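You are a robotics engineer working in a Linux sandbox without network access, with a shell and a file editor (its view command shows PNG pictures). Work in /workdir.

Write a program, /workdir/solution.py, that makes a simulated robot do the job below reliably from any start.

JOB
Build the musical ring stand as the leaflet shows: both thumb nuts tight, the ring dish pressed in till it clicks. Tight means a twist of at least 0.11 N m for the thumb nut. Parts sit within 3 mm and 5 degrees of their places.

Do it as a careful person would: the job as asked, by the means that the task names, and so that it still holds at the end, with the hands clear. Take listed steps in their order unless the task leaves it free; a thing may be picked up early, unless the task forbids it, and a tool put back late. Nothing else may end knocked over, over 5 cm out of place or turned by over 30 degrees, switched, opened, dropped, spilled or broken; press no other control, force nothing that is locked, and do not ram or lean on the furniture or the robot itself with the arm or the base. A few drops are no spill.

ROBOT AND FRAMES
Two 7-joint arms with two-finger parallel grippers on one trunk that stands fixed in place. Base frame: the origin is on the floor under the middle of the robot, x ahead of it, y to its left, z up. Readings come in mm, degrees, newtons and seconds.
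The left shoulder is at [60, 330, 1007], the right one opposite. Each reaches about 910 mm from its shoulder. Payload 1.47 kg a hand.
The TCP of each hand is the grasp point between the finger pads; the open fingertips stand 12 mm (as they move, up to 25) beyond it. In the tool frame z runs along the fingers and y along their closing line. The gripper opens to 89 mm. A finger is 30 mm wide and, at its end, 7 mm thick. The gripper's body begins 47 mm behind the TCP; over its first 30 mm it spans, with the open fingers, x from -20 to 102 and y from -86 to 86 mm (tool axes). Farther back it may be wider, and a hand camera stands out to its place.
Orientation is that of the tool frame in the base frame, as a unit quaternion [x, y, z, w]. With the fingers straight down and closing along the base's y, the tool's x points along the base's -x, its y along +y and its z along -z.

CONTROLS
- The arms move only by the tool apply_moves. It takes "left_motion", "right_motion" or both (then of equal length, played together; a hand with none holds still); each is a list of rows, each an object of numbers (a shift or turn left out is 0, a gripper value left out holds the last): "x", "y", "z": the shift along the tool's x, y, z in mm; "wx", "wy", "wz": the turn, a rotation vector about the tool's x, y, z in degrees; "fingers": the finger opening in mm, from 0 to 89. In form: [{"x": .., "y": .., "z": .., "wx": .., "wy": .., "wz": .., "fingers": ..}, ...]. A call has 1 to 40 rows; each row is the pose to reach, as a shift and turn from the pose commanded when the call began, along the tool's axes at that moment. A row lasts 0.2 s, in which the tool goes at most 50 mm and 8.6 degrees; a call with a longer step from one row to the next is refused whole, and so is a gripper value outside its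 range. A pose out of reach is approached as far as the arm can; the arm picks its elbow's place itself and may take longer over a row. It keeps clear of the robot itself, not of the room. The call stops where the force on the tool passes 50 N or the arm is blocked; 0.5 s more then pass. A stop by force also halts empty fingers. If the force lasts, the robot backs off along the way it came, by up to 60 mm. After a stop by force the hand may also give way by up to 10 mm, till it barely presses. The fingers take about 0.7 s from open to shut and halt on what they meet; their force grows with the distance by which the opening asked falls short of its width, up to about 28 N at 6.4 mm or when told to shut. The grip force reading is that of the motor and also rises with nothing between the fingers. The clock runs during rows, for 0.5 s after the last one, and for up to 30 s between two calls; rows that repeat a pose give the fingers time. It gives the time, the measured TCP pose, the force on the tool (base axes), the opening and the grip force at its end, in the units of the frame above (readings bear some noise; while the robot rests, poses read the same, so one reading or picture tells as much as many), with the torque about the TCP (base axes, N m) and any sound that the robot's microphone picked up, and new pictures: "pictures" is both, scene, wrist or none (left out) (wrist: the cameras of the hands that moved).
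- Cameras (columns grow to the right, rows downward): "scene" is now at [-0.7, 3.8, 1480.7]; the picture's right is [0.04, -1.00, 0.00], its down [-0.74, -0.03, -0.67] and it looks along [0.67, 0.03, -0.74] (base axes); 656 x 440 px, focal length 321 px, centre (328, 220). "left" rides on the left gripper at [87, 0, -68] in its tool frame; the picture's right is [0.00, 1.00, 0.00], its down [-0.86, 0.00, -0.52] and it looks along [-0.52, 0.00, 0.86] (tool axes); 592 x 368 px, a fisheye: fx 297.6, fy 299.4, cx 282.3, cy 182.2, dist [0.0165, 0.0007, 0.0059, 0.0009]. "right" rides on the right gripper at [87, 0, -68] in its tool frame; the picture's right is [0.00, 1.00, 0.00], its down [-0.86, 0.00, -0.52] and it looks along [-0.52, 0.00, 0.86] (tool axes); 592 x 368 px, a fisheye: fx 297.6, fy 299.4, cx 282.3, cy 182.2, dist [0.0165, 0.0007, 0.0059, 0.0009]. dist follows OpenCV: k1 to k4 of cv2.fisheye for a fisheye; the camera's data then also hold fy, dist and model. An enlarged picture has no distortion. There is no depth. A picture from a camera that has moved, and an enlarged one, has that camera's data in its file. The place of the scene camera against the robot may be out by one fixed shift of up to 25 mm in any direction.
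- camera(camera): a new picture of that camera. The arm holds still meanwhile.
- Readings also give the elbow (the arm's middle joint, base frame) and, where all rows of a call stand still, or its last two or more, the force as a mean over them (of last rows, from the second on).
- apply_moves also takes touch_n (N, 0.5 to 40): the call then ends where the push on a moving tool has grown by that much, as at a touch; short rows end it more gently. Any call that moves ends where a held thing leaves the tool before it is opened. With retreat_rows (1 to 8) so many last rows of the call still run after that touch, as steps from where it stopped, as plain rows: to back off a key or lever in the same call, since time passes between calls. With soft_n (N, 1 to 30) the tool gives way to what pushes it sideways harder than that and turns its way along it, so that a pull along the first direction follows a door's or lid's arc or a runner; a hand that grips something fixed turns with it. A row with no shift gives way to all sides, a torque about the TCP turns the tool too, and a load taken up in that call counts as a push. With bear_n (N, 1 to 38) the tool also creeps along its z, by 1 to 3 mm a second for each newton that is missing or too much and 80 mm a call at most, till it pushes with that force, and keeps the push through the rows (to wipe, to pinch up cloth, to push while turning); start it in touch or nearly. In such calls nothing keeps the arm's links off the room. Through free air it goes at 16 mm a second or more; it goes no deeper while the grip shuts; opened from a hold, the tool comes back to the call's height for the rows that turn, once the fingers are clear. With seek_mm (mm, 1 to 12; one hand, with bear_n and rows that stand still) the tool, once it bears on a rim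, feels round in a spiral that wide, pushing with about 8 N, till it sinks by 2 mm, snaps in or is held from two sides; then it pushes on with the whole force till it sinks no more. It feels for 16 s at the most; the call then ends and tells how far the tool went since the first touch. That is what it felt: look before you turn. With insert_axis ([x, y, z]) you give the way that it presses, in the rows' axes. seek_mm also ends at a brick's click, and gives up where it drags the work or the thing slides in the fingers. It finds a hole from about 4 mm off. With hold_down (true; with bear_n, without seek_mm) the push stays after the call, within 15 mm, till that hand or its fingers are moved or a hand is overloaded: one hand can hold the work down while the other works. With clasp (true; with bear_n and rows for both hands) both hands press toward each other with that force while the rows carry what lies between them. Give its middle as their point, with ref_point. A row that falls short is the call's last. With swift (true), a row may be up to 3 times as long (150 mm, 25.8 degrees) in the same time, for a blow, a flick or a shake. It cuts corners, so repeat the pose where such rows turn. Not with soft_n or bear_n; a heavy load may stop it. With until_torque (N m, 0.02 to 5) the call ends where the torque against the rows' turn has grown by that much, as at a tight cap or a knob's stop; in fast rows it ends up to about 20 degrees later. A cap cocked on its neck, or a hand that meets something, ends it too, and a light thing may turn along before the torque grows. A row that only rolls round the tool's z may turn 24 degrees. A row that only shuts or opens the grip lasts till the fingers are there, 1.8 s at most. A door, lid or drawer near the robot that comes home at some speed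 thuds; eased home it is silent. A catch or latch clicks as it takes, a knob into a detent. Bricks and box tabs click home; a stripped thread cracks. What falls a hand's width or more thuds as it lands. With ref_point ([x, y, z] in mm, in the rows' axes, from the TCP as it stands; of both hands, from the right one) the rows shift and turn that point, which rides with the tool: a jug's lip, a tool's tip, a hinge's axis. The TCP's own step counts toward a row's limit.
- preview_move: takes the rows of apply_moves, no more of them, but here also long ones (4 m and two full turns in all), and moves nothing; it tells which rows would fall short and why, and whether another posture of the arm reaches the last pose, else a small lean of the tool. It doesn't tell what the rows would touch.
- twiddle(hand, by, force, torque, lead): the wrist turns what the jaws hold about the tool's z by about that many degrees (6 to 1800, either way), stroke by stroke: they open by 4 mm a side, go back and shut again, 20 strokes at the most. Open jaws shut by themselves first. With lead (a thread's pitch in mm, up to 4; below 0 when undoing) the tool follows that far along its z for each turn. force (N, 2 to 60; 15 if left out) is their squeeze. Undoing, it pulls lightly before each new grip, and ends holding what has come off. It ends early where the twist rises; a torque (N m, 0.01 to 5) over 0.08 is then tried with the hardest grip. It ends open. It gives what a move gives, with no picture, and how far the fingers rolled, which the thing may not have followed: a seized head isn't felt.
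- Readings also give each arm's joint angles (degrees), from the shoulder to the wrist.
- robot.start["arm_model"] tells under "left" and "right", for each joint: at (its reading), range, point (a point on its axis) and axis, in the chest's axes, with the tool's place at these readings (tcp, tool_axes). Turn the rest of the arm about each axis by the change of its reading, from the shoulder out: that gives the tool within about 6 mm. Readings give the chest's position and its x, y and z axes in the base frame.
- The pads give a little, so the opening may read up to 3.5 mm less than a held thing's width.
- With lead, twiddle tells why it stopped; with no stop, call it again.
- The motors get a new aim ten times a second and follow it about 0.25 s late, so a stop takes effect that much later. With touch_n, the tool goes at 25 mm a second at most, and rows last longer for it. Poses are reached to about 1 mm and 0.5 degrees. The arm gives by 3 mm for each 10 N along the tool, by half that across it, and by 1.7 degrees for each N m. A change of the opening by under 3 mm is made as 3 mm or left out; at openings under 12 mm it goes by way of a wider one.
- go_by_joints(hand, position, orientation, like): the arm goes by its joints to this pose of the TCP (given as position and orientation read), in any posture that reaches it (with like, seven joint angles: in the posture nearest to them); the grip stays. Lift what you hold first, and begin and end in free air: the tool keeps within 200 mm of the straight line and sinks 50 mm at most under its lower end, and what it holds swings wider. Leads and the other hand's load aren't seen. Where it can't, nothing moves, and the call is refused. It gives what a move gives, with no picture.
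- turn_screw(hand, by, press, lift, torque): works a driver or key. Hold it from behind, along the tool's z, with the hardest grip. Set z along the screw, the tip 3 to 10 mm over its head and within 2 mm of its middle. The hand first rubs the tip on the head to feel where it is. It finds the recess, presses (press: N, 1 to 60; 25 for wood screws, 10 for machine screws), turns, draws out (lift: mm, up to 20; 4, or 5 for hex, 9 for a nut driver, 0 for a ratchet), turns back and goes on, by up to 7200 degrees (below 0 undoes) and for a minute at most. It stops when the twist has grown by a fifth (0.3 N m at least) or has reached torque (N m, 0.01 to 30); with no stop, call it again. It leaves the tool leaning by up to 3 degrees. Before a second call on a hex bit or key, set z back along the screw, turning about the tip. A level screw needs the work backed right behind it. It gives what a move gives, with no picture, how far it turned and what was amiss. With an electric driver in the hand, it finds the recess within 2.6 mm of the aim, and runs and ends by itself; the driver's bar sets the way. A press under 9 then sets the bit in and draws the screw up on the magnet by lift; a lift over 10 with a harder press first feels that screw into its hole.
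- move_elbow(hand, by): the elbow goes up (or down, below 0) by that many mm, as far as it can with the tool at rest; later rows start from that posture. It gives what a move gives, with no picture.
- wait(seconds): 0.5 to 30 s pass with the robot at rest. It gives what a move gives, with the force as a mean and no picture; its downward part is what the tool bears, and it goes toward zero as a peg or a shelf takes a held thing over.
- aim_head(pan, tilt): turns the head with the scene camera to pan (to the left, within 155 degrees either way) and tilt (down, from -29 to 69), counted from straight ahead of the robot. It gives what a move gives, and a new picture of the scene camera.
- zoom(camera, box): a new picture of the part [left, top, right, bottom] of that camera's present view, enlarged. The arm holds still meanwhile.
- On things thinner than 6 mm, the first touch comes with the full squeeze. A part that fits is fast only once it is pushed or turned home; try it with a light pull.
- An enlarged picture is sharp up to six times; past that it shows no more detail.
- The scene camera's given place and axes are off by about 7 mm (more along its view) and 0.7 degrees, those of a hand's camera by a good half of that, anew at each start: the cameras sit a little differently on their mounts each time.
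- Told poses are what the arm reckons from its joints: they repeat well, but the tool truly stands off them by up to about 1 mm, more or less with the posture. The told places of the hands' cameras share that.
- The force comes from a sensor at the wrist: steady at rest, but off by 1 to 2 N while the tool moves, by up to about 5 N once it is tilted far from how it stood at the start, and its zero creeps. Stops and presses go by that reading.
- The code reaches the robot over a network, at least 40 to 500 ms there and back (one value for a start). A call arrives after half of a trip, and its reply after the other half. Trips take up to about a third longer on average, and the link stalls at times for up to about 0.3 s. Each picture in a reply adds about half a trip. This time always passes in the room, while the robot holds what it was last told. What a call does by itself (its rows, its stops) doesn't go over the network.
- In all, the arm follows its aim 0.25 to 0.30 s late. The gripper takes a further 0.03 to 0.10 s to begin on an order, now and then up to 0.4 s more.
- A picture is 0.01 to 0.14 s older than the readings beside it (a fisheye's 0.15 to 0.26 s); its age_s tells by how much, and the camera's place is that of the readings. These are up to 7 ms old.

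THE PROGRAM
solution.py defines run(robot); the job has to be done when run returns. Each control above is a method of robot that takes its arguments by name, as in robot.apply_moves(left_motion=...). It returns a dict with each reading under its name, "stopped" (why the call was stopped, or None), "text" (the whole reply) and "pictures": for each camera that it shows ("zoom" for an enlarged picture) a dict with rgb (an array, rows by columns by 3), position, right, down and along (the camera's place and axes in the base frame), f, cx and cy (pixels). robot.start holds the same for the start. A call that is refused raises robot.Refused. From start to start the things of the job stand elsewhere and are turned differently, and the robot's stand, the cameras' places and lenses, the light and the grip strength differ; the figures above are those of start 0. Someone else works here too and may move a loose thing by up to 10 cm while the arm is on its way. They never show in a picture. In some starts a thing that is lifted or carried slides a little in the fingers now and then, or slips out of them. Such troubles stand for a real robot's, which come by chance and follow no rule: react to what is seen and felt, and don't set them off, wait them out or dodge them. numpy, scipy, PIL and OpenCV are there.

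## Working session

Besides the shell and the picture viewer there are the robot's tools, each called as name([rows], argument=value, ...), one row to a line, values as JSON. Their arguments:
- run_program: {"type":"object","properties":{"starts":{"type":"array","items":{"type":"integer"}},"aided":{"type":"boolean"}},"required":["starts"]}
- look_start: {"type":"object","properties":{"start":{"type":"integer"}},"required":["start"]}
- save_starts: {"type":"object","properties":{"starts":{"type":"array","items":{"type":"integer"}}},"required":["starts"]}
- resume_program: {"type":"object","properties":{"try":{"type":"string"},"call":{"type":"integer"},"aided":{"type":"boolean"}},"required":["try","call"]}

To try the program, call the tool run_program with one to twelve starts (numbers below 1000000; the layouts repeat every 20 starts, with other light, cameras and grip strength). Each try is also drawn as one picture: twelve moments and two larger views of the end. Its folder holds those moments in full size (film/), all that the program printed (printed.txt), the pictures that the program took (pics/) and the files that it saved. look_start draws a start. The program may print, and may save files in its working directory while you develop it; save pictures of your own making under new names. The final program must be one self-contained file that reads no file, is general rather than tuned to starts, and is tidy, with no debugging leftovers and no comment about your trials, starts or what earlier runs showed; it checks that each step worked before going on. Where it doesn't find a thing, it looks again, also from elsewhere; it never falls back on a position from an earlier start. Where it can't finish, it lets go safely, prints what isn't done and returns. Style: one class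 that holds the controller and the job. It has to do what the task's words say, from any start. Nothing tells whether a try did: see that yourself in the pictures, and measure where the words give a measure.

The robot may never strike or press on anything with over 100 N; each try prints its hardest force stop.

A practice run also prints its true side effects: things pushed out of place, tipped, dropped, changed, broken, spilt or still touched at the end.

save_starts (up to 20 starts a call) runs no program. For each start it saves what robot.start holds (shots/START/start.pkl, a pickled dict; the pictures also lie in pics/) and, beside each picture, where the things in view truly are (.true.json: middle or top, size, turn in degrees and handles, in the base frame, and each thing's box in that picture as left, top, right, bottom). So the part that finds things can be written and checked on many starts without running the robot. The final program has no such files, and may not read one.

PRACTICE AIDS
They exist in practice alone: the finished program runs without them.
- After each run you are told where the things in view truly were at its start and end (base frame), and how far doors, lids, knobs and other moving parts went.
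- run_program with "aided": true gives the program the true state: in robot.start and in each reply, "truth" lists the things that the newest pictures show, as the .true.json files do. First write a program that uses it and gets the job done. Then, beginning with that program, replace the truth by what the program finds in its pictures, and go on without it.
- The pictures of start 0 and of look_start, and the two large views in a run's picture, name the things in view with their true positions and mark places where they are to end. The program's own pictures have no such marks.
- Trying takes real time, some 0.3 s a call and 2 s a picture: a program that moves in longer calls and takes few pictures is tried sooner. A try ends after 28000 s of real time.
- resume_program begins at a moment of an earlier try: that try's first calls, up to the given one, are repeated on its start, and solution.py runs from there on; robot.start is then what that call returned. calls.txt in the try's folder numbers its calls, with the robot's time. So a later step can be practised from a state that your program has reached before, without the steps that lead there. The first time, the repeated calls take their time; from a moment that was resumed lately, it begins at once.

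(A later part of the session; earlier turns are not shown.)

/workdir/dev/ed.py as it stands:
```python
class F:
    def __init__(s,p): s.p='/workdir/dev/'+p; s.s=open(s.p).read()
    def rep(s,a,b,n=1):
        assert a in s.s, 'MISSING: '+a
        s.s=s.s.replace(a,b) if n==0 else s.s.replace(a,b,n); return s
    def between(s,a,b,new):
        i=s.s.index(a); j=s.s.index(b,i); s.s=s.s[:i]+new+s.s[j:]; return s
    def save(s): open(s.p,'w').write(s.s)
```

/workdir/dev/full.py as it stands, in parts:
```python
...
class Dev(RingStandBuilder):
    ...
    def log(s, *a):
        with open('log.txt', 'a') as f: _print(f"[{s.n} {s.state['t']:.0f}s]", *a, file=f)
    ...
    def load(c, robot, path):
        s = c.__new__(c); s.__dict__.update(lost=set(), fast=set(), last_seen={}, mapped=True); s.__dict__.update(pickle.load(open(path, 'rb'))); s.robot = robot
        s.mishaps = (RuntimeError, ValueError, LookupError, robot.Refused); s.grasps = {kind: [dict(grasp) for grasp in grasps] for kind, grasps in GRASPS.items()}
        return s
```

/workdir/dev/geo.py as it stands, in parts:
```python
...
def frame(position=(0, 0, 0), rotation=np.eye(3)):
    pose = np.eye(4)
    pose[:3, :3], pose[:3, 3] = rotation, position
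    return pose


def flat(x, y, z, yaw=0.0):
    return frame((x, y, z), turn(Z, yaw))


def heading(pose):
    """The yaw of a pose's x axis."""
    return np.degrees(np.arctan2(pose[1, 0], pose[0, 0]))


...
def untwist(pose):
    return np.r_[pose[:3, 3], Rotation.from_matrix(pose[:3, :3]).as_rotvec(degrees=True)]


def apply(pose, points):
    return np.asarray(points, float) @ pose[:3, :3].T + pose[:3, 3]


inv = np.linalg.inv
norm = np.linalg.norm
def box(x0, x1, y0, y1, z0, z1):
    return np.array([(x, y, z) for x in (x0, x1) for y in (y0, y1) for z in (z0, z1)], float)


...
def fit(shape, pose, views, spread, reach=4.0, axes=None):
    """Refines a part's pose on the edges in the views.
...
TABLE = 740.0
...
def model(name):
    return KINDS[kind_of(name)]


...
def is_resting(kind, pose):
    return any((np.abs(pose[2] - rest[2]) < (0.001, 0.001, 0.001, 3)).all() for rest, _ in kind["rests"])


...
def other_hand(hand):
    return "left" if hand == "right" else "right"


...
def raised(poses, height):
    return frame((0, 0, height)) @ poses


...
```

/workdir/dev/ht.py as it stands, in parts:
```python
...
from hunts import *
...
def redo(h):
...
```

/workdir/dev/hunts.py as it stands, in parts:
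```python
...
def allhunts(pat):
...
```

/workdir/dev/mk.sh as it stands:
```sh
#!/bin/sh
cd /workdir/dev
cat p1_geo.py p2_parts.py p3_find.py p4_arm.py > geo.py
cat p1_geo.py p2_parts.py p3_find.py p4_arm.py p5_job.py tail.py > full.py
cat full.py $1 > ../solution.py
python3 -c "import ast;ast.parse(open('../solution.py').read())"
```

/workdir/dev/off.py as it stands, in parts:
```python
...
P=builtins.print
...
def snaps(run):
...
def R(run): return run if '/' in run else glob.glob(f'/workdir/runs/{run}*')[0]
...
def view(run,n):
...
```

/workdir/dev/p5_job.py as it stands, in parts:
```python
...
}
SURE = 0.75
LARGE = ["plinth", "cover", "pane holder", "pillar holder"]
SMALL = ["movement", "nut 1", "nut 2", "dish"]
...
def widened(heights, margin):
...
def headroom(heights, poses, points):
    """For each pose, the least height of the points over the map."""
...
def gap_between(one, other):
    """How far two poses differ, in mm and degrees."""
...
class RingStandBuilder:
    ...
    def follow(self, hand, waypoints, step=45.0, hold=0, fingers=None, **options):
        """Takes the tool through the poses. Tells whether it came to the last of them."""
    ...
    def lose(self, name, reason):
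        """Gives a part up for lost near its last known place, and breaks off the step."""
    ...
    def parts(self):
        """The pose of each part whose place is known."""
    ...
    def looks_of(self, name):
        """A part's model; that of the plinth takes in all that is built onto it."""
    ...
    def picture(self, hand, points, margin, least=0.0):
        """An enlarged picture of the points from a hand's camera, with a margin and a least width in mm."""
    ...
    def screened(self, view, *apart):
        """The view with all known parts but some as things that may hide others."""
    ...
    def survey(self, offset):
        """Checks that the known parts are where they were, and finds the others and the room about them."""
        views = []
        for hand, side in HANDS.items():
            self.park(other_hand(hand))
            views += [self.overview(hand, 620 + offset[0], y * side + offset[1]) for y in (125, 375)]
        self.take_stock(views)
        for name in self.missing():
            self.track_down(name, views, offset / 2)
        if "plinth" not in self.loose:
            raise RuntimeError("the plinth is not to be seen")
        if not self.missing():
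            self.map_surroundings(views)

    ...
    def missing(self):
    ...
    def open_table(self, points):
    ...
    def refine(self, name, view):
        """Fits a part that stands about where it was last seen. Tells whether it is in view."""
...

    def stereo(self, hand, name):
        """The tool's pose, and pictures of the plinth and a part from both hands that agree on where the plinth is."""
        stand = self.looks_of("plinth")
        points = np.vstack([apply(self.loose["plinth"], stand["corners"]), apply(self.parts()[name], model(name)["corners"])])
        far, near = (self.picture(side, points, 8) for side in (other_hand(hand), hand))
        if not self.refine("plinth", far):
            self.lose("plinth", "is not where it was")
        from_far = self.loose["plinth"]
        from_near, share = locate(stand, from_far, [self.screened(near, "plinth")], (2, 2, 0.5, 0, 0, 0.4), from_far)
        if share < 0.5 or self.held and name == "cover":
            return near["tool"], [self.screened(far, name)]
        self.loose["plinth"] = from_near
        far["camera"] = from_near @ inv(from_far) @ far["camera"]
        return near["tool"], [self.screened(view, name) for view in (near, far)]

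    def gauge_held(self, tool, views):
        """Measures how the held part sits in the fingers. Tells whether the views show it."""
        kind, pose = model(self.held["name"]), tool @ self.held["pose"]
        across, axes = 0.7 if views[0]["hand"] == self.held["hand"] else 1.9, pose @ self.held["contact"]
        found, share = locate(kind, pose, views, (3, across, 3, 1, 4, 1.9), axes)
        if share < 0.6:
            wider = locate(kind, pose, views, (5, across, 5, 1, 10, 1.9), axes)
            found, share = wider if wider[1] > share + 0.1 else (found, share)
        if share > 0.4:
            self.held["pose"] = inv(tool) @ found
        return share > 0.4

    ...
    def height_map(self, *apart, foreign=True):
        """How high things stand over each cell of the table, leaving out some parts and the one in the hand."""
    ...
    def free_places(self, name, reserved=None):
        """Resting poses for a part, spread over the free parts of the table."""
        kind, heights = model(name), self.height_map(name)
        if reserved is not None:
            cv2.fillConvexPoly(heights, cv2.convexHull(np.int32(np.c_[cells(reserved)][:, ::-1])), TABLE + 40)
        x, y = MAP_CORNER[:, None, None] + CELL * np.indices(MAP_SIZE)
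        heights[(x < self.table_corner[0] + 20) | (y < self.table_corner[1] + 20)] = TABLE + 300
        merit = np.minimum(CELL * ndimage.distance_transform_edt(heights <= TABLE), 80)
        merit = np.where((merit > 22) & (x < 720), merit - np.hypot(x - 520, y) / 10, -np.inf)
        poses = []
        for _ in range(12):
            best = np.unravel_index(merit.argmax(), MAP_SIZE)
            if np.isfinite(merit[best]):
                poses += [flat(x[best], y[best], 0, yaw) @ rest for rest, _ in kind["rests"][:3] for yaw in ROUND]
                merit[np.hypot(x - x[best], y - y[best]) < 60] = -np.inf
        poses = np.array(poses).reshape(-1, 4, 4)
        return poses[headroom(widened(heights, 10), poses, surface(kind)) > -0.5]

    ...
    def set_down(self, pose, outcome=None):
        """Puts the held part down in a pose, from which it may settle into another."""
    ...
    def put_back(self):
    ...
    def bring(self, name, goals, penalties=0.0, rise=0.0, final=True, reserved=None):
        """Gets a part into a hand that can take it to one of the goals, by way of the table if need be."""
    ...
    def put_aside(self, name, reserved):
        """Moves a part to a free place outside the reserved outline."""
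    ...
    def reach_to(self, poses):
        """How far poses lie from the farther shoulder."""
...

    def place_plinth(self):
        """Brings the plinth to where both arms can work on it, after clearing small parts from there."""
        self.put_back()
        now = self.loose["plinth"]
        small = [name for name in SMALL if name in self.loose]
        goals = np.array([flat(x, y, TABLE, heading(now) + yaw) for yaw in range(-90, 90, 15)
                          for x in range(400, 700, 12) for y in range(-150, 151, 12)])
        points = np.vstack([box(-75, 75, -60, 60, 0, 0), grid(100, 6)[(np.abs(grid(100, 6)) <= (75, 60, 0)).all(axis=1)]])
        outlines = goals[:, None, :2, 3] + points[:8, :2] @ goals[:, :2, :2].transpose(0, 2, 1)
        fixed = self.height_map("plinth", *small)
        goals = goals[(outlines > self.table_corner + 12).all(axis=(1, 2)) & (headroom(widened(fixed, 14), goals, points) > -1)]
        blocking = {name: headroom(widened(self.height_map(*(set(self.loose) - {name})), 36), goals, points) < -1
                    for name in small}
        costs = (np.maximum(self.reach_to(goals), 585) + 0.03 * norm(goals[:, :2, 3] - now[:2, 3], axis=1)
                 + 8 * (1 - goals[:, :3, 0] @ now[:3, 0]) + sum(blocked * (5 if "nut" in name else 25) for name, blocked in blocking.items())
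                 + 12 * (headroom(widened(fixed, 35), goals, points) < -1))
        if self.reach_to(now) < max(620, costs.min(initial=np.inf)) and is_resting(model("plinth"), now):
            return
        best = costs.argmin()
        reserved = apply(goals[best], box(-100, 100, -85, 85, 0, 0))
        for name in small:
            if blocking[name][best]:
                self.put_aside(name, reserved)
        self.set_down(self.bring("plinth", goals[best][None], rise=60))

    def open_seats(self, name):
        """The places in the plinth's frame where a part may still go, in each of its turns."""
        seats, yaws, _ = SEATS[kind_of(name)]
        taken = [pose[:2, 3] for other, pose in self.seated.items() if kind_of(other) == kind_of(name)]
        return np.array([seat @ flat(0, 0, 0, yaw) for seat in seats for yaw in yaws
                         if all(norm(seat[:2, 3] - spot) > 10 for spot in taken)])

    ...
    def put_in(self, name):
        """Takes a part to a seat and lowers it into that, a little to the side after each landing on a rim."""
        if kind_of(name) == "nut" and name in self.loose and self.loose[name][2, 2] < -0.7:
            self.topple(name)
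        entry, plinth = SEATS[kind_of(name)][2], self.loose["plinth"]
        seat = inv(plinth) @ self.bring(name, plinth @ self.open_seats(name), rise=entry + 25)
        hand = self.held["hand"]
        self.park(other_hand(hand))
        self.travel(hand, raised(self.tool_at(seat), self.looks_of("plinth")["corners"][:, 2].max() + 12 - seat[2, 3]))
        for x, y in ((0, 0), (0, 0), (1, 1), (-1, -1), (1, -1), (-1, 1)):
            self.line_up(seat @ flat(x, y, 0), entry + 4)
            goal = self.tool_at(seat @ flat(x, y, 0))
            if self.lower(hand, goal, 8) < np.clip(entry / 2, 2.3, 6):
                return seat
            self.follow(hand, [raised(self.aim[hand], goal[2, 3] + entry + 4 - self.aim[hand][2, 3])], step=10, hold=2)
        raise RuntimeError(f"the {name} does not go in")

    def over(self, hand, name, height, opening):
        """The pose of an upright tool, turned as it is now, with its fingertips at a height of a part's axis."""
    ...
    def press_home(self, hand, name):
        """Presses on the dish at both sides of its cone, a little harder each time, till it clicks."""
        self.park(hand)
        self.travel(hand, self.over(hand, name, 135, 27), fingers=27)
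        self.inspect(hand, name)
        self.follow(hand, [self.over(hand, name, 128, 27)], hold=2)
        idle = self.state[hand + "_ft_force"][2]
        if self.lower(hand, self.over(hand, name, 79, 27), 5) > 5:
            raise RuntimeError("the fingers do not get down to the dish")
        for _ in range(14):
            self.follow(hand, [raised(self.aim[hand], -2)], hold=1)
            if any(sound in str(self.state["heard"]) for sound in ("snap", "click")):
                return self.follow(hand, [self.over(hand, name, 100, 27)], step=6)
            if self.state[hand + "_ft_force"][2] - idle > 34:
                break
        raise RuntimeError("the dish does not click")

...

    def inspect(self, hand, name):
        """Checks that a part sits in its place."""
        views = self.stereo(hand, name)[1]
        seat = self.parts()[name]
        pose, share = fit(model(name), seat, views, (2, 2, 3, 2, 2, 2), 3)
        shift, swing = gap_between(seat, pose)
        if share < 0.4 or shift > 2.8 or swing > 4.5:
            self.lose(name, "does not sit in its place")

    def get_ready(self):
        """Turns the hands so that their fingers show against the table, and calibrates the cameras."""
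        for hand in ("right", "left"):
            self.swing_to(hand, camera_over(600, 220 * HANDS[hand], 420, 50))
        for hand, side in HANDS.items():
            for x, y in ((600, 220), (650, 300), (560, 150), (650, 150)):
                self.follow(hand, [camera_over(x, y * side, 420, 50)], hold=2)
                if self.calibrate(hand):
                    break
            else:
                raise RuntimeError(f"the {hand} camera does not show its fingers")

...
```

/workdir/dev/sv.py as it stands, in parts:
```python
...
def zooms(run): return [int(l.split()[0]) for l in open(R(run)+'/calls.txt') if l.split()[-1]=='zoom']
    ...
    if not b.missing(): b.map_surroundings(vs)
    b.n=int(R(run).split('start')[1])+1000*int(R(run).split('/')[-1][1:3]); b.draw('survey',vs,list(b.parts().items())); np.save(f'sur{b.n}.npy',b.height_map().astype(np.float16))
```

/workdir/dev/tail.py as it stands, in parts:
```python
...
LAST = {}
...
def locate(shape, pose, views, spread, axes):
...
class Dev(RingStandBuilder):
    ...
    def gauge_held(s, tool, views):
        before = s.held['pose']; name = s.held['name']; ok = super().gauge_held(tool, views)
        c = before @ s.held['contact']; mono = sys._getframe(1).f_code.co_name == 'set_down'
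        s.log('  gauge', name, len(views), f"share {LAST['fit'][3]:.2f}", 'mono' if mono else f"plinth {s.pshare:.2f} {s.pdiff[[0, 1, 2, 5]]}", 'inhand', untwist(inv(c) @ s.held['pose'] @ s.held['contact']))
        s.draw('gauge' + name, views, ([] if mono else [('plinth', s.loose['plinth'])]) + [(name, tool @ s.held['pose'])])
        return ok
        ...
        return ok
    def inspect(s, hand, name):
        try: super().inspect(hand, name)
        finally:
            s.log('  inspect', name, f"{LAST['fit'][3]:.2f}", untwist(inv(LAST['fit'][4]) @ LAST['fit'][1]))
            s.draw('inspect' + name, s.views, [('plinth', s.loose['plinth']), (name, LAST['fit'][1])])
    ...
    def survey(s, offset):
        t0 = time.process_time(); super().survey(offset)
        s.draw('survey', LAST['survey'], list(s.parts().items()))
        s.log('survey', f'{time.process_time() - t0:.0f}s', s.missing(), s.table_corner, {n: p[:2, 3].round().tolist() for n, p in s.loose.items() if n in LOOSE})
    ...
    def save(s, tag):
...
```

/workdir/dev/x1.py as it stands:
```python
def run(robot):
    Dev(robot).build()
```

View /tmp/m.png

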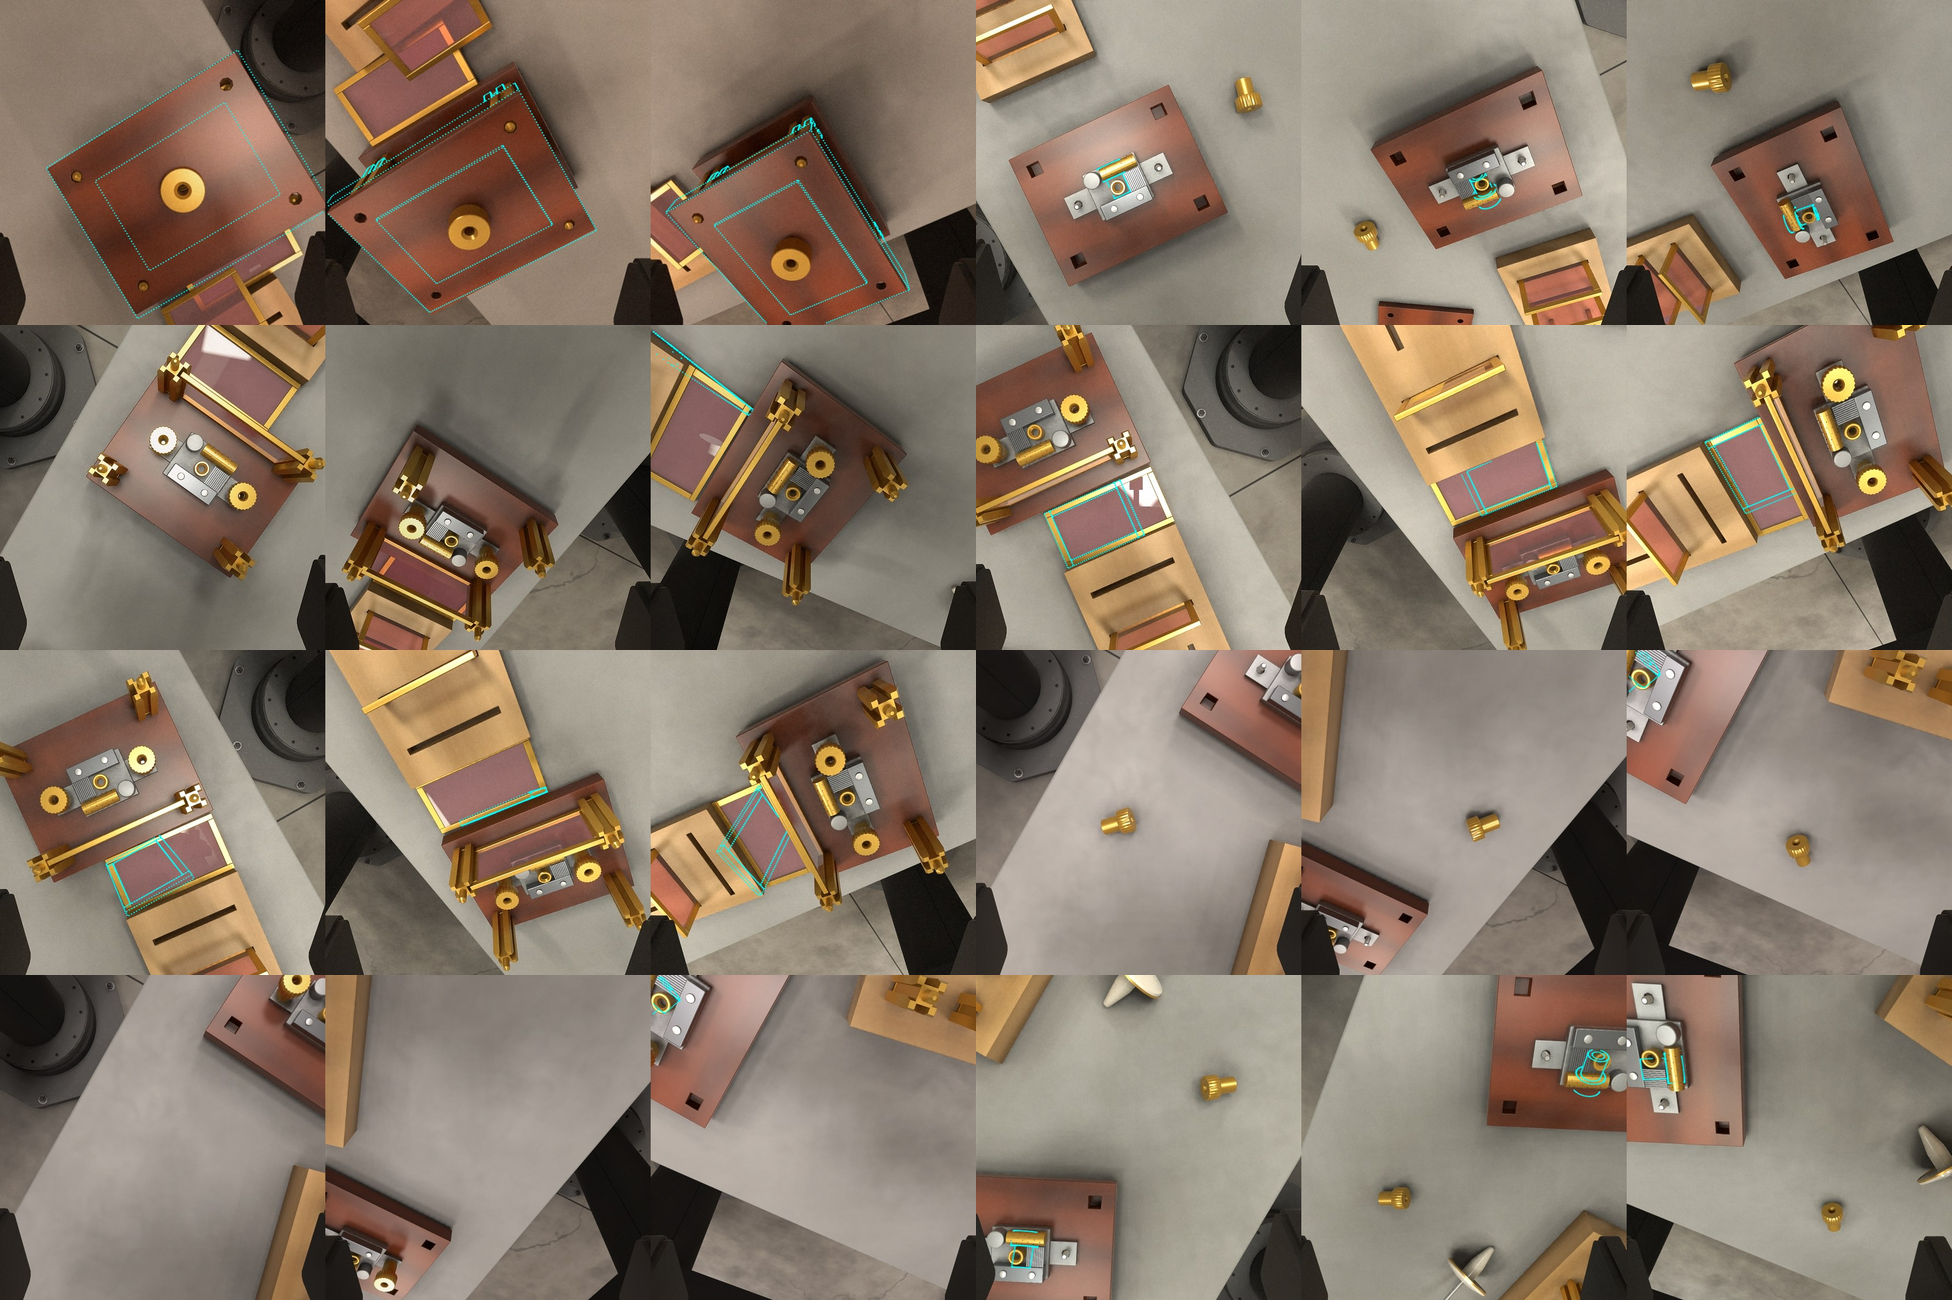

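```bash
cd /workdir/dev; export OPENBLAS_NUM_THREADS=1; cat > /tmp/t1.py <<'E'
import sys; sys.path.insert(0,'/workdir/dev')
from ht import *
for pat,n in (('028_start2',145),('028_start17',221),('028_start9',112),('028_start2',752)):
    h=[h for h in allhunts(pat) if h['n']==n][0]
    b,v=view(h['run'],h['calls'][-1]); P(n,b.table_corner,list(b.loose),list(b.seated),h['truth'][0], b.open_table(np.array([h['truth'][0][1]])))
E
python3 /tmp/t1.py
```

```text
145 [ 414. -418.] ['plinth', 'cover', 'pane holder', 'long pane 1', 'long pane 2', 'short pane 1', 'short pane 2', 'pillar holder', 'pillar 1', 'pillar 2', 'pillar 3', 'pillar 4', 'nut 2', 'dish'] ['movement'] ('thumb nut', [668.0, 10.0, 749.0], [21.0, 21.0, 27.0]) [ True]
221 [ 364. -418.] ['plinth', 'cover', 'pane holder', 'long pane 1', 'long pane 2', 'short pane 1', 'short pane 2', 'pillar holder', 'pillar 1', 'pillar 2', 'pillar 3', 'pillar 4', 'nut 1', 'dish'] ['movement'] ('thumb nut', [433.0, -125.0, 750.0], [21.0, 21.0, 27.0]) [ True]
112 [ 364. -466.] ['plinth', 'cover', 'pane holder', 'long pane 1', 'long pane 2', 'short pane 1', 'short pane 2', 'pillar holder', 'pillar 1', 'pillar 2', 'pillar 3', 'pillar 4', 'nut 2', 'dish'] ['movement'] ('thumb nut', [458.0, -210.0, 749.0], [21.0, 21.0, 27.0]) [ True]
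752 [ 414. -418.] ['plinth', 'cover', 'pane holder', 'short pane 1', 'short pane 2', 'pillar holder', 'dish'] ['movement', 'nut 1', 'nut 2', 'pillar 1', 'pillar 2', 'pillar 3', 'pillar 4', 'long pane 1'] ('long pane', [514.0, 85.0, 742.0], [105.0, 4.0, 54.0]) [ True]
```

```bash
cd /workdir/dev; export OPENBLAS_NUM_THREADS=1; cat > ins.py <<'E'
import sys; sys.path.insert(0,'/workdir/dev')
from sv import *
def events(run,word):
    Z_=zooms(run)
    for m in re.finditer(r'\[(\d+) \d+s\]\s+'+word+r' ([a-z]+(?: pane)?(?: \d)?) (.*)',open(R(run)+'/log.txt').read()):
        n=int(m.group(1)); zs=[z for z in Z_ if z<=n][-2:]; yield n,m.group(2),zs,m.group(3)
if __name__=='__main__':
  for run in sys.argv[1:]:
    out=[]
    for n,name,zs,rest in events(run,'inspect'):
        b=load(run,zs[0],zs); hand=snaps(R(run))[zs[1]][0]
        if name not in b.seated: continue
        views=b.stereo(hand,name)[1]; seat=b.parts()[name]; o=[]
        for d in (0,-4):
            s=raised(seat,d)
            t=fit(model(name),s,views,(.5,.5,.5,.5,.5,.5),1.2)[1]; p,w=fit(model(name),s,views,(2,2,3,2,2,2),3); g=gap_between(s,p)
            o.append(f"{t*100:.0f}/{w*100:.0f}/{g[0]:.1f}/{g[1]:.0f}")
        out.append(name[:3]+' '+' '.join(o))
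    P(run,'; '.join(out),flush=True)
E
(python3 ins.py 029_start101 029_start102 029_start103 029_start105 > /tmp/a.txt 2>&1 &  python3 ins.py 029_start106 029_start108 029_start109 > /tmp/b.txt 2>&1; wait); cat /tmp/a.txt /tmp/b.txt
```

```text
029_start101 mov 76/77/0.3/0 44/77/3.8/0; nut 89/89/0.5/0 41/65/1.5/1; nut 86/85/0.6/1 55/59/1.4/2; pil 85/85/0.5/1 64/84/4.4/1; pil 89/88/0.4/1 73/76/1.9/1; pil 92/92/0.2/0 73/92/4.1/0; pil 91/91/0.4/1 73/91/4.4/1; lon 74/83/0.6/1 63/57/2.1/1; lon 63/62/1.0/0 55/56/1.5/1; sho 85/77/2.0/2 84/80/3.0/1; sho 79/79/1.7/1 72/80/4.7/1; cov 95/95/0.3/0 37/95/3.7/0; dis 47/63/2.6/1 21/51/5.0/1; dis 63/65/1.1/0 28/65/4.8/0
029_start102 mov 74/74/0.3/0 36/75/4.1/0; nut 61/64/0.2/1 26/64/4.0/1; nut 57/63/0.5/2 28/61/3.5/2; pil 85/85/0.0/0 66/85/4.0/0; pil 84/84/0.2/0 71/84/4.1/0; pil 86/85/0.3/0 68/86/4.3/0; pil 87/87/0.4/0 72/87/4.4/0; lon 73/70/1.6/1 72/66/3.1/1; lon 63/63/1.4/1 56/52/3.2/1; sho 73/76/3.2/1 70/73/5.5/1; sho 78/82/2.7/0 69/79/4.6/0
029_start103 mov 73/74/0.3/0 41/73/4.0/0; nut 65/66/0.2/1 29/67/3.9/1; nut 69/70/0.6/2 30/70/3.8/2; pil 89/89/0.7/1 70/89/4.3/1; pil 89/90/0.3/0 73/90/4.0/0; pil 90/88/0.5/1 70/89/4.5/1; pil 91/92/0.3/0 74/92/4.3/0; lon 74/65/1.1/0 62/59/1.3/0; lon 73/72/0.5/1 51/73/3.5/1; sho 85/84/1.3/1 74/85/4.4/1; sho 81/76/1.7/0 79/80/2.1/0; cov 95/96/0.1/0 33/95/4.0/0; dis 35/61/2.0/0 5/36/4.8/1; dis 60/60/0.8/0 27/61/4.7/0
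029_start105 mov 71/71/0.4/0 42/71/4.0/0; nut 74/75/0.3/1 29/75/3.8/1; nut 81/83/0.2/0 36/57/1.4/1; pil 81/82/0.2/1 65/82/4.2/1; pil 84/85/0.3/0 68/85/4.2/0; pil 84/84/0.2/0 67/84/4.2/1; pil 81/81/0.4/0 68/68/0.5/1; lon 81/81/0.6/1 55/80/3.5/1; lon 57/57/0.5/1 62/63/1.3/1; sho 69/77/0.5/1 60/66/2.7/1; sho 72/72/1.2/1 70/54/1.5/1; cov 84/84/0.2/0 56/83/4.1/0
029_start106 mov 82/81/0.2/1 38/81/3.9/1; nut 73/71/0.7/1 41/72/4.4/1; nut 86/84/0.2/0 52/57/1.5/2; pil 94/94/0.3/0 73/94/4.3/0; pil 94/94/0.2/0 75/94/4.1/0; pil 93/93/0.2/0 73/93/4.1/0; pil 90/90/0.2/0 71/90/3.9/0; lon 73/74/1.3/1 80/73/4.2/1; lon 68/77/0.5/1 51/49/0.7/0; sho 70/70/1.1/1 60/61/1.3/1; sho 75/72/1.7/1 64/66/1.7/0
029_start108 mov 76/77/0.3/0 38/76/3.9/0; nut 81/81/0.4/1 38/56/1.7/1; nut 85/84/0.5/1 42/60/1.5/1; pil 89/90/0.1/0 68/89/4.1/0; pil 87/87/0.2/0 68/87/4.2/0; pil 95/94/0.2/0 71/95/4.2/0; pil 88/88/0.6/1 70/79/3.9/3; lon 68/67/1.9/2 62/55/1.8/1; lon 67/76/1.3/1 61/76/2.8/3; sho 67/73/2.9/1 73/76/1.4/2
029_start109 mov 79/79/0.3/1 46/79/4.0/1; nut 70/71/0.5/1 34/71/3.6/1; nut 72/71/0.4/1 30/72/4.1/1; pil 88/89/0.5/1 66/88/4.1/1; pil 88/88/0.1/1 68/88/4.1/1; pil 85/85/0.3/0 68/85/4.3/0; pil 88/88/0.2/0 72/89/4.2/0; lon 66/67/1.5/1 68/58/2.9/1; lon 66/66/1.4/1 63/70/1.9/1; sho 84/84/0.2/0 78/78/0.3/0; sho 64/63/0.5/0 68/64/0.7/0; cov 94/94/0.2/0 34/93/3.8/0; dis 43/59/2.3/0 15/59/6.3/0; dis 60/59/0.4/0 29/60/4.3/0
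```

```bash
cd /workdir/dev; export OPENBLAS_NUM_THREADS=1; cat > /tmp/e1.py <<'E'
import sys; sys.path.insert(0,'/workdir/dev')
from ed import F
f=F('p5_job.py')
f.rep("SURE = 0.75","SURE = 0.8")
f.rep("""        for name in self.missing():
            self.track_down""","""        for name in sorted(self.missing(), key=lambda name: name not in self.lost):
            self.track_down""")
f.between("    def stereo(self","    def gauge_held",'''    def stereo(self, hand, name):
        """The tool's pose, and pictures of the plinth and a part from both hands, brought into agreement.

        They are matched on the plinth or, while the cover in the hand hides that, on the cover.
        """
        stand = self.looks_of("plinth")
        points = np.vstack([apply(self.loose["plinth"], stand["corners"]), apply(self.parts()[name], model(name)["corners"])])
        far, near = (self.picture(side, points, 8) for side in (other_hand(hand), hand))
        if not self.refine("plinth", far):
            self.lose("plinth", "is not where it was")
        if self.held and name == "cover":
            self.gauge_held(near["tool"], [self.screened(near, name)])
            from_near = near["tool"] @ self.held["pose"]
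            from_far, share = locate(model(name), from_near, [self.screened(far, name)], LEVEL_SLACK, frame(from_near[:3, 3]))
        else:
            from_far = self.loose["plinth"]
            from_near, share = locate(stand, from_far, [self.screened(near, "plinth")], LEVEL_SLACK, from_far)
        if share < 0.5:
            return near["tool"], [self.screened(far, name)]
        mend = from_near @ inv(from_far)
        self.loose["plinth"], far["camera"] = mend @ self.loose["plinth"], mend @ far["camera"]
        return near["tool"], [self.screened(view, name) for view in (near, far)]

''')
f.rep("SURE = 0.8\n","SURE = 0.8\nLEVEL_SLACK = (2, 2, 0.5, 0, 0, 0.4)\nFEELING = [(0, 0), (0, 0), (1, 1), (-1, -1), (1, -1), (-1, 1), (2.5, 0), (-2.5, 0), (0, 2.5), (0, -2.5)]\n")
f.rep("for x, y in ((0, 0), (0, 0), (1, 1), (-1, -1), (1, -1), (-1, 1)):","for x, y in FEELING:")
f.between("    def inspect(self","    def get_ready",'''    def inspect(self, hand, name, tolerance=2.8):
        """Checks that a part shows in its place, and not clearly better somewhere near it."""
        views = self.stereo(hand, name)[1]
        seat = self.parts()[name]
        in_place = fit(model(name), seat, views, np.full(6, 0.5), 1.2)[1]
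        pose, share = fit(model(name), seat, views, (2, 2, 3, 2, 2, 2), 3)
        shift, swing = gap_between(seat, pose)
        if max(share, in_place) < 0.4 or share > in_place + 0.13 and (shift > tolerance or swing > 4.5):
            self.lose(name, "does not sit in its place")

''')
f.rep("""        self.inspect(hand, name)
        self.follow(hand, [self.over(hand, name, 128""","""        self.inspect(hand, name, 5)
        self.follow(hand, [self.over(hand, name, 128""")
f.rep("(merit > 22) & (x < 720), merit","(merit > 22) & (x < 720) & (y < 450), merit")
f.between("    def place_plinth","    def open_seats",'''    def place_plinth(self):
        """Brings the plinth to where both arms can work on it with room about it, after clearing small parts from there."""
        self.put_back()
        now = self.loose["plinth"]
        small = [name for name in SMALL if name in self.loose]
        goals = np.array([now] + [flat(x, y, TABLE, heading(now) + yaw) for yaw in range(-90, 90, 15)
                                  for x in range(400, 700, 12) for y in range(-150, 151, 12)])
        base = np.mgrid[-75:76:6, -60:61:6, :1].reshape(3, -1).T
        margins = ((goals[:, None, :2, 3] + base[:, :2] @ goals[:, :2, :2].transpose(0, 2, 1)) - self.table_corner).min(axis=(1, 2))
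        fixed = self.height_map("plinth", *small)
        free = (margins > 12) & (headroom(widened(fixed, 14), goals, base) > -1)
        free[0] = is_resting(model("plinth"), now)
        goals, margins, reach = goals[free], margins[free], self.reach_to(goals[free])
        blocking = {name: headroom(widened(self.height_map(*(set(self.loose) - {name})), 36), goals, base) < -1 for name in small}
        stays = (goals == now).all(axis=(1, 2))
        costs = (0.3 * np.maximum(reach, 585) + np.maximum(reach, 620) - 0.3 * np.minimum(margins, 100) - 20 * stays
                 + 0.03 * norm(goals[:, :2, 3] - now[:2, 3], axis=1) - 8 * goals[:, :3, 0] @ now[:3, 0]
                 + sum(blocked * ~stays * (5 if "nut" in name else 25) for name, blocked in blocking.items())
                 + sum(7 * (headroom(widened(fixed, gap), goals, base) < -1) for gap in (25, 40, 60)))
        best = costs.argmin()
        if stays[best]:
            return
        reserved = apply(goals[best], box(-100, 100, -85, 85, 0, 0))
        for name in small:
            if blocking[name][best]:
                self.put_aside(name, reserved)
        self.set_down(self.bring("plinth", goals[best][None], rise=60))

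''')
f.save()
f=F('tail.py')
f.rep("""    def inspect(s, hand, name):
        try: super().inspect(hand, name)""","""    def inspect(s, hand, name, *a):
        try: super().inspect(hand, name, *a)""")
f.rep("mono = sys._getframe(1).f_code.co_name == 'set_down'","mono = sys._getframe(1).f_code.co_name in ('set_down', 'stereo')")
f.save()
E
python3 /tmp/e1.py; sh mk.sh x1.py; cat mc.py; ls /workdir/runs/*/s0*plinth* /workdir/runs/*/s00*movement* 2>/dev/null | sed 's/.*runs.//' | tr '\n' ' '
```

```text
"""planning monte carlo: python3 mc.py seed count kinds..."""
import sys; sys.path.insert(0,'/workdir/dev')
from off import *
class Sim(Dev):
    def log(s,*a): pass
    def take(s,name,hand,grasp):
        o=s.loose.pop(name); s.held={"name":name,"hand":hand,"width":grasp["width"],"pose":inv(grasp['pose']),"contact":grasp["contact"],"origin":o,"grasp":grasp}
        s.aim[hand]=o@grasp['pose']; s.steps.append(name[:3]+hand[0]); return True
    def set_down(s,pose,outcome=None):
        s.loose[s.held['name']]=pose if outcome is None else outcome; s.held=None
    def park(s,h): raise StopIteration
def state(run,name):
    f=sorted(glob.glob(R(run)+'/s0*_plinth.pkl'))[0]; b=Sim.load(Fake(run),f); b.steps=[]
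    for n in ORDER[:ORDER.index(name)]:
        seat=b.open_seats(n)[0]; b.seated[n]=raised(seat,-THREAD*('nut' in n)); b.loose.pop(n,None)
    return b
RUNS=[os.path.dirname(f) for f in sorted(glob.glob('/workdir/runs/02[3-9]*/s0*_plinth.pkl')+glob.glob('/workdir/runs/03*/s0*_plinth.pkl'))]
RUNS=list({int(r.split('start')[1])%20:r for r in RUNS}.values())
def attempt(b,name):
    try: b.put_in(name)
    except StopIteration: return True
    except RuntimeError as e: return False
if __name__=='__main__':
    rng=np.random.default_rng(int(sys.argv[1]))
    for name in sys.argv[3:]:
        res=[]
        for i in range(int(sys.argv[2])):
            run=RUNS[rng.integers(len(RUNS))]; b=state(run,name); k=model(name); o=apply(b.loose[name],k['middle'])
            for _ in range(200):
                ri=rng.integers(len(k['rests'])); u=rng.random()*(rng.random()<0.7)
                p=o+(b.loose['plinth'][:3,3]-o)*u+rng.normal(size=3)*40
                P=flat(p[0],p[1],0,rng.uniform(0,360))@k['rests'][ri][0]
                if headroom(widened(b.height_map(name),3),P[None],surface(k))[0]>-0.5 and (p[:2]>b.table_corner+15).all(): break
            b.loose[name]=P; t0=time.time(); ok=attempt(b,name); res.append(ok)
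            if not ok: _print=__builtins__.print; _print('  FAIL',name,run[-11:],'rest',ri,p[:2].round(),round(heading(P)),b.steps,round(time.time()-t0),flush=True)
        __builtins__.print(name,sum(res),'/',len(res),flush=True)
011_start1/s0043_plinth.pkl 012_start1/s0043_plinth.pkl 012_start1/s0088_movement.pkl 022_start2/s0042_plinth.pkl 022_start2/s0065_movement.pkl 023_start17/s0042_plinth.pkl 023_start17/s0064_movement.pkl 023_start2/s0042_plinth.pkl 025_start0/s0043_plinth.pkl 025_start0/s0087_movement.pkl 025_start10/s0064_plinth.pkl 025_start10/s0087_movement.pkl 025_start3/s0058_plinth.pkl 025_start3/s0085_movement.pkl 025_start5/s0061_plinth.pkl 025_start5/s0083_movement.pkl 025_start7/s0064_plinth.pkl 025_start8/s0075_plinth.pkl 025_start8/s0097_movement.pkl 026_start18/s0027_plinth.pkl 028_start1/s0044_plinth.pkl 028_start17/s0044_plinth.pkl 028_start2/s0044_plinth.pkl 028_start2/s0096_movement.pkl 028_start4/s0044_plinth.pkl 028_start4/s0095_movement.pkl 028_start7/s0078_plinth.pkl 028_start9/s0059_plinth.pkl 028_start9/s0082_movement.pkl 029_start101/s0067_movement.pkl 029_start102/s0066_movement.pkl 029_start103/s0086_movement.pkl 029_start106/s0068_movement.pkl 029_start109/s0084_movement.pkl 
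```

```bash
cd /workdir/dev; export OPENBLAS_NUM_THREADS=1; cat > /tmp/e1.py <<'E'
import sys; sys.path.insert(0,'/workdir/dev')
from ed import F
f=F('tail.py')
f.rep("t0 = time.process_time(); super().survey(offset)","t0 = time.process_time(); first = not s.loose; super().survey(offset)\n        if first: s.save('survey')")
f.save()
f=F('sv.py')
f.rep("    b.n=int(R(run)","    b.save('x'); os.makedirs('/workdir/dev/lay',exist_ok=True); os.replace(f's{b.n:04d}_x.pkl',f\"/workdir/dev/lay/{int(R(run).split('start')[1])%20}.pkl\")\n    b.n=int(R(run)")
f.save()
E
python3 /tmp/e1.py; sh mk.sh x1.py; cat > /tmp/t2.py <<'E'
import sys; sys.path.insert(0,'/workdir/dev')
from ins import *
for run in sys.argv[1:]:
    for n,name,zs,rest in list(events(run,'gauge')):
        if name!='cover' or 'mono' in rest: continue
        b=load(run,zs[0],zs); hand=snaps(R(run))[zs[1]][0]; before=b.held['pose'].copy(); c=before@b.held['contact']; p0=b.loose['plinth'].copy()
        tool,views=b.stereo(hand,name); sh=LAST['fit'][3]; d=untwist(inv(LAST['fit'][4])@LAST['fit'][1]); ok=b.gauge_held(tool,views)
        P(run[-3:],n,len(views),f"{sh:.2f} {LAST['fit'][3]:.2f}",d[[0,1,2,5]],'inhand',b.held['pose'][:3,3],'rel',untwist(inv(b.loose['plinth'])@tool@b.held['pose'])[:3],'pl',b.loose['plinth'][:3,3]-p0[:3,3],flush=True)
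E
(python3 sv.py 025_start0 025_start10 025_start3 025_start7 029_start101 029_start102 026_start17 > /tmp/a.txt 2>&1 &  python3 sv.py  029_start105 029_start106 029_start108 029_start109 026_start18 028_start4 > /tmp/b.txt 2>&1; python3 /tmp/t2.py 029_start101 029_start106 029_start109 >> /tmp/b.txt 2>&1; wait); cut -c1-150 /tmp/a.txt /tmp/b.txt
```

```text
025_start0 pli 1.37/2 cov 1.35/1 pan 1.35/1 pil 1.35/1068 mov 1.19/2 nut 1.21/1 nut 1.15/1 dis 1.10/1 [] [ 414. -316.] 0 2 1 0 12 11 8 6 12 12 12 11 0
025_start10 pli 1.33/1 cov 1.32/2 pan 1.24/2 pil 1.37/1099 mov 1.22/1 nut 1.17/2 nut 1.12/1 dis 1.06/2 [] [ 464. -466.] 5 5 11 11 1 1 -1 -1 13 12 12 1
025_start3 pli 1.29/2 cov 1.35/2 pan 1.23/2 pil 1.33/1 mov 1.19/1 nut 1.13/1 nut 1.01/2 dis 1.13/0 [] [ 416. -416.] 1 2 0 1 11 8 11 10 -1 0 5 6 12 11 
025_start7 pli 1.34/1 cov 1.36/1 pan 1.31/1 pil 1.35/1 mov 1.22/2 nut 1.19/1 nut 1.10/1 dis 1.12/3 [] [ 464. -466.] 2 3 2 1 13 11 11 11 12 12 11 11 1 
029_start101 pli 1.36/2 cov 1.36/2 pan 1.10/2 pil 1.38/1002 mov 1.26/2 nut 1.23/1 nut 1.19/1 dis 1.13/3 [] [ 364. -316.] 8 8 11 9 0 -2 -2 0 0 1 9 8 12
029_start102 pli 1.30/2 cov 1.35/2 pan 1.10/1 pil 1.29/0 mov 1.01/1 nut 1.01/0 nut 0.99/1 dis 1.02/2 [] [ 414. -416.] 0 2 -1 -1 8 10 11 11 12 10 11 11
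026_start17 pli 1.36/1 cov 1.35/2 pan 1.15/1 pil 1.35/999 mov 1.21/2 nut 1.21/1 nut 1.16/2 dis 1.11/4 [] [ 364. -418.] 1 0 0 0 7 8 11 8 11 12 12 12 -1
029_start105 pli 1.30/1 cov 1.28/1 pan 1.25/1 pil 1.33/0 mov 1.09/0 nut 1.08/1 nut 0.97/1 dis 0.90/2 [] [ 464. -416.] 2 2 0 1 12 10 10 10 0 0 5 5 11 1
029_start106 pli 1.33/1 cov 1.37/1 pan 1.13/1 pil 1.39/988 mov 1.17/2 nut 1.20/1 nut 1.17/2 dis 1.20/0 [] [ 330. -418.] 9 10 10 10 1 0 -2 -1 -2 -1 8 8
029_start108 pli 1.36/1 cov 1.37/1 pan 1.19/2 pil 1.36/1050 mov 1.09/2 nut 1.18/1 nut 1.17/2 dis 0.85/3 [] [ 414. -316.] 1 1 -1 -1 9 9 10 7 12 12 12 1
029_start109 pli 1.36/2 cov 1.34/1 pan 1.13/2 pil 1.36/1041 mov 1.17/2 nut 1.22/2 nut 1.12/2 dis 1.07/3 [] [ 364. -464.] 0 1 0 -1 7 7 11 10 11 12 12 1
026_start18 pli 1.22/1 cov 1.34/2 pan 1.15/1 pil 1.37/1029 mov 1.12/1 nut 1.16/2 nut 1.12/1 dis 1.12/0 [] [ 364. -366.] 8 8 10 7 0 0 -1 -2 12 11 12 12
028_start4 pli 1.26/0 cov 1.33/1 pan 1.12/0 pil 1.37/2 mov 1.26/2 nut 1.17/1 nut 1.13/2 dis 1.11/2 [] [ 364. -418.] 0 0 -2 -1 6 5 9 6 12 12 11 13 0 -1
```

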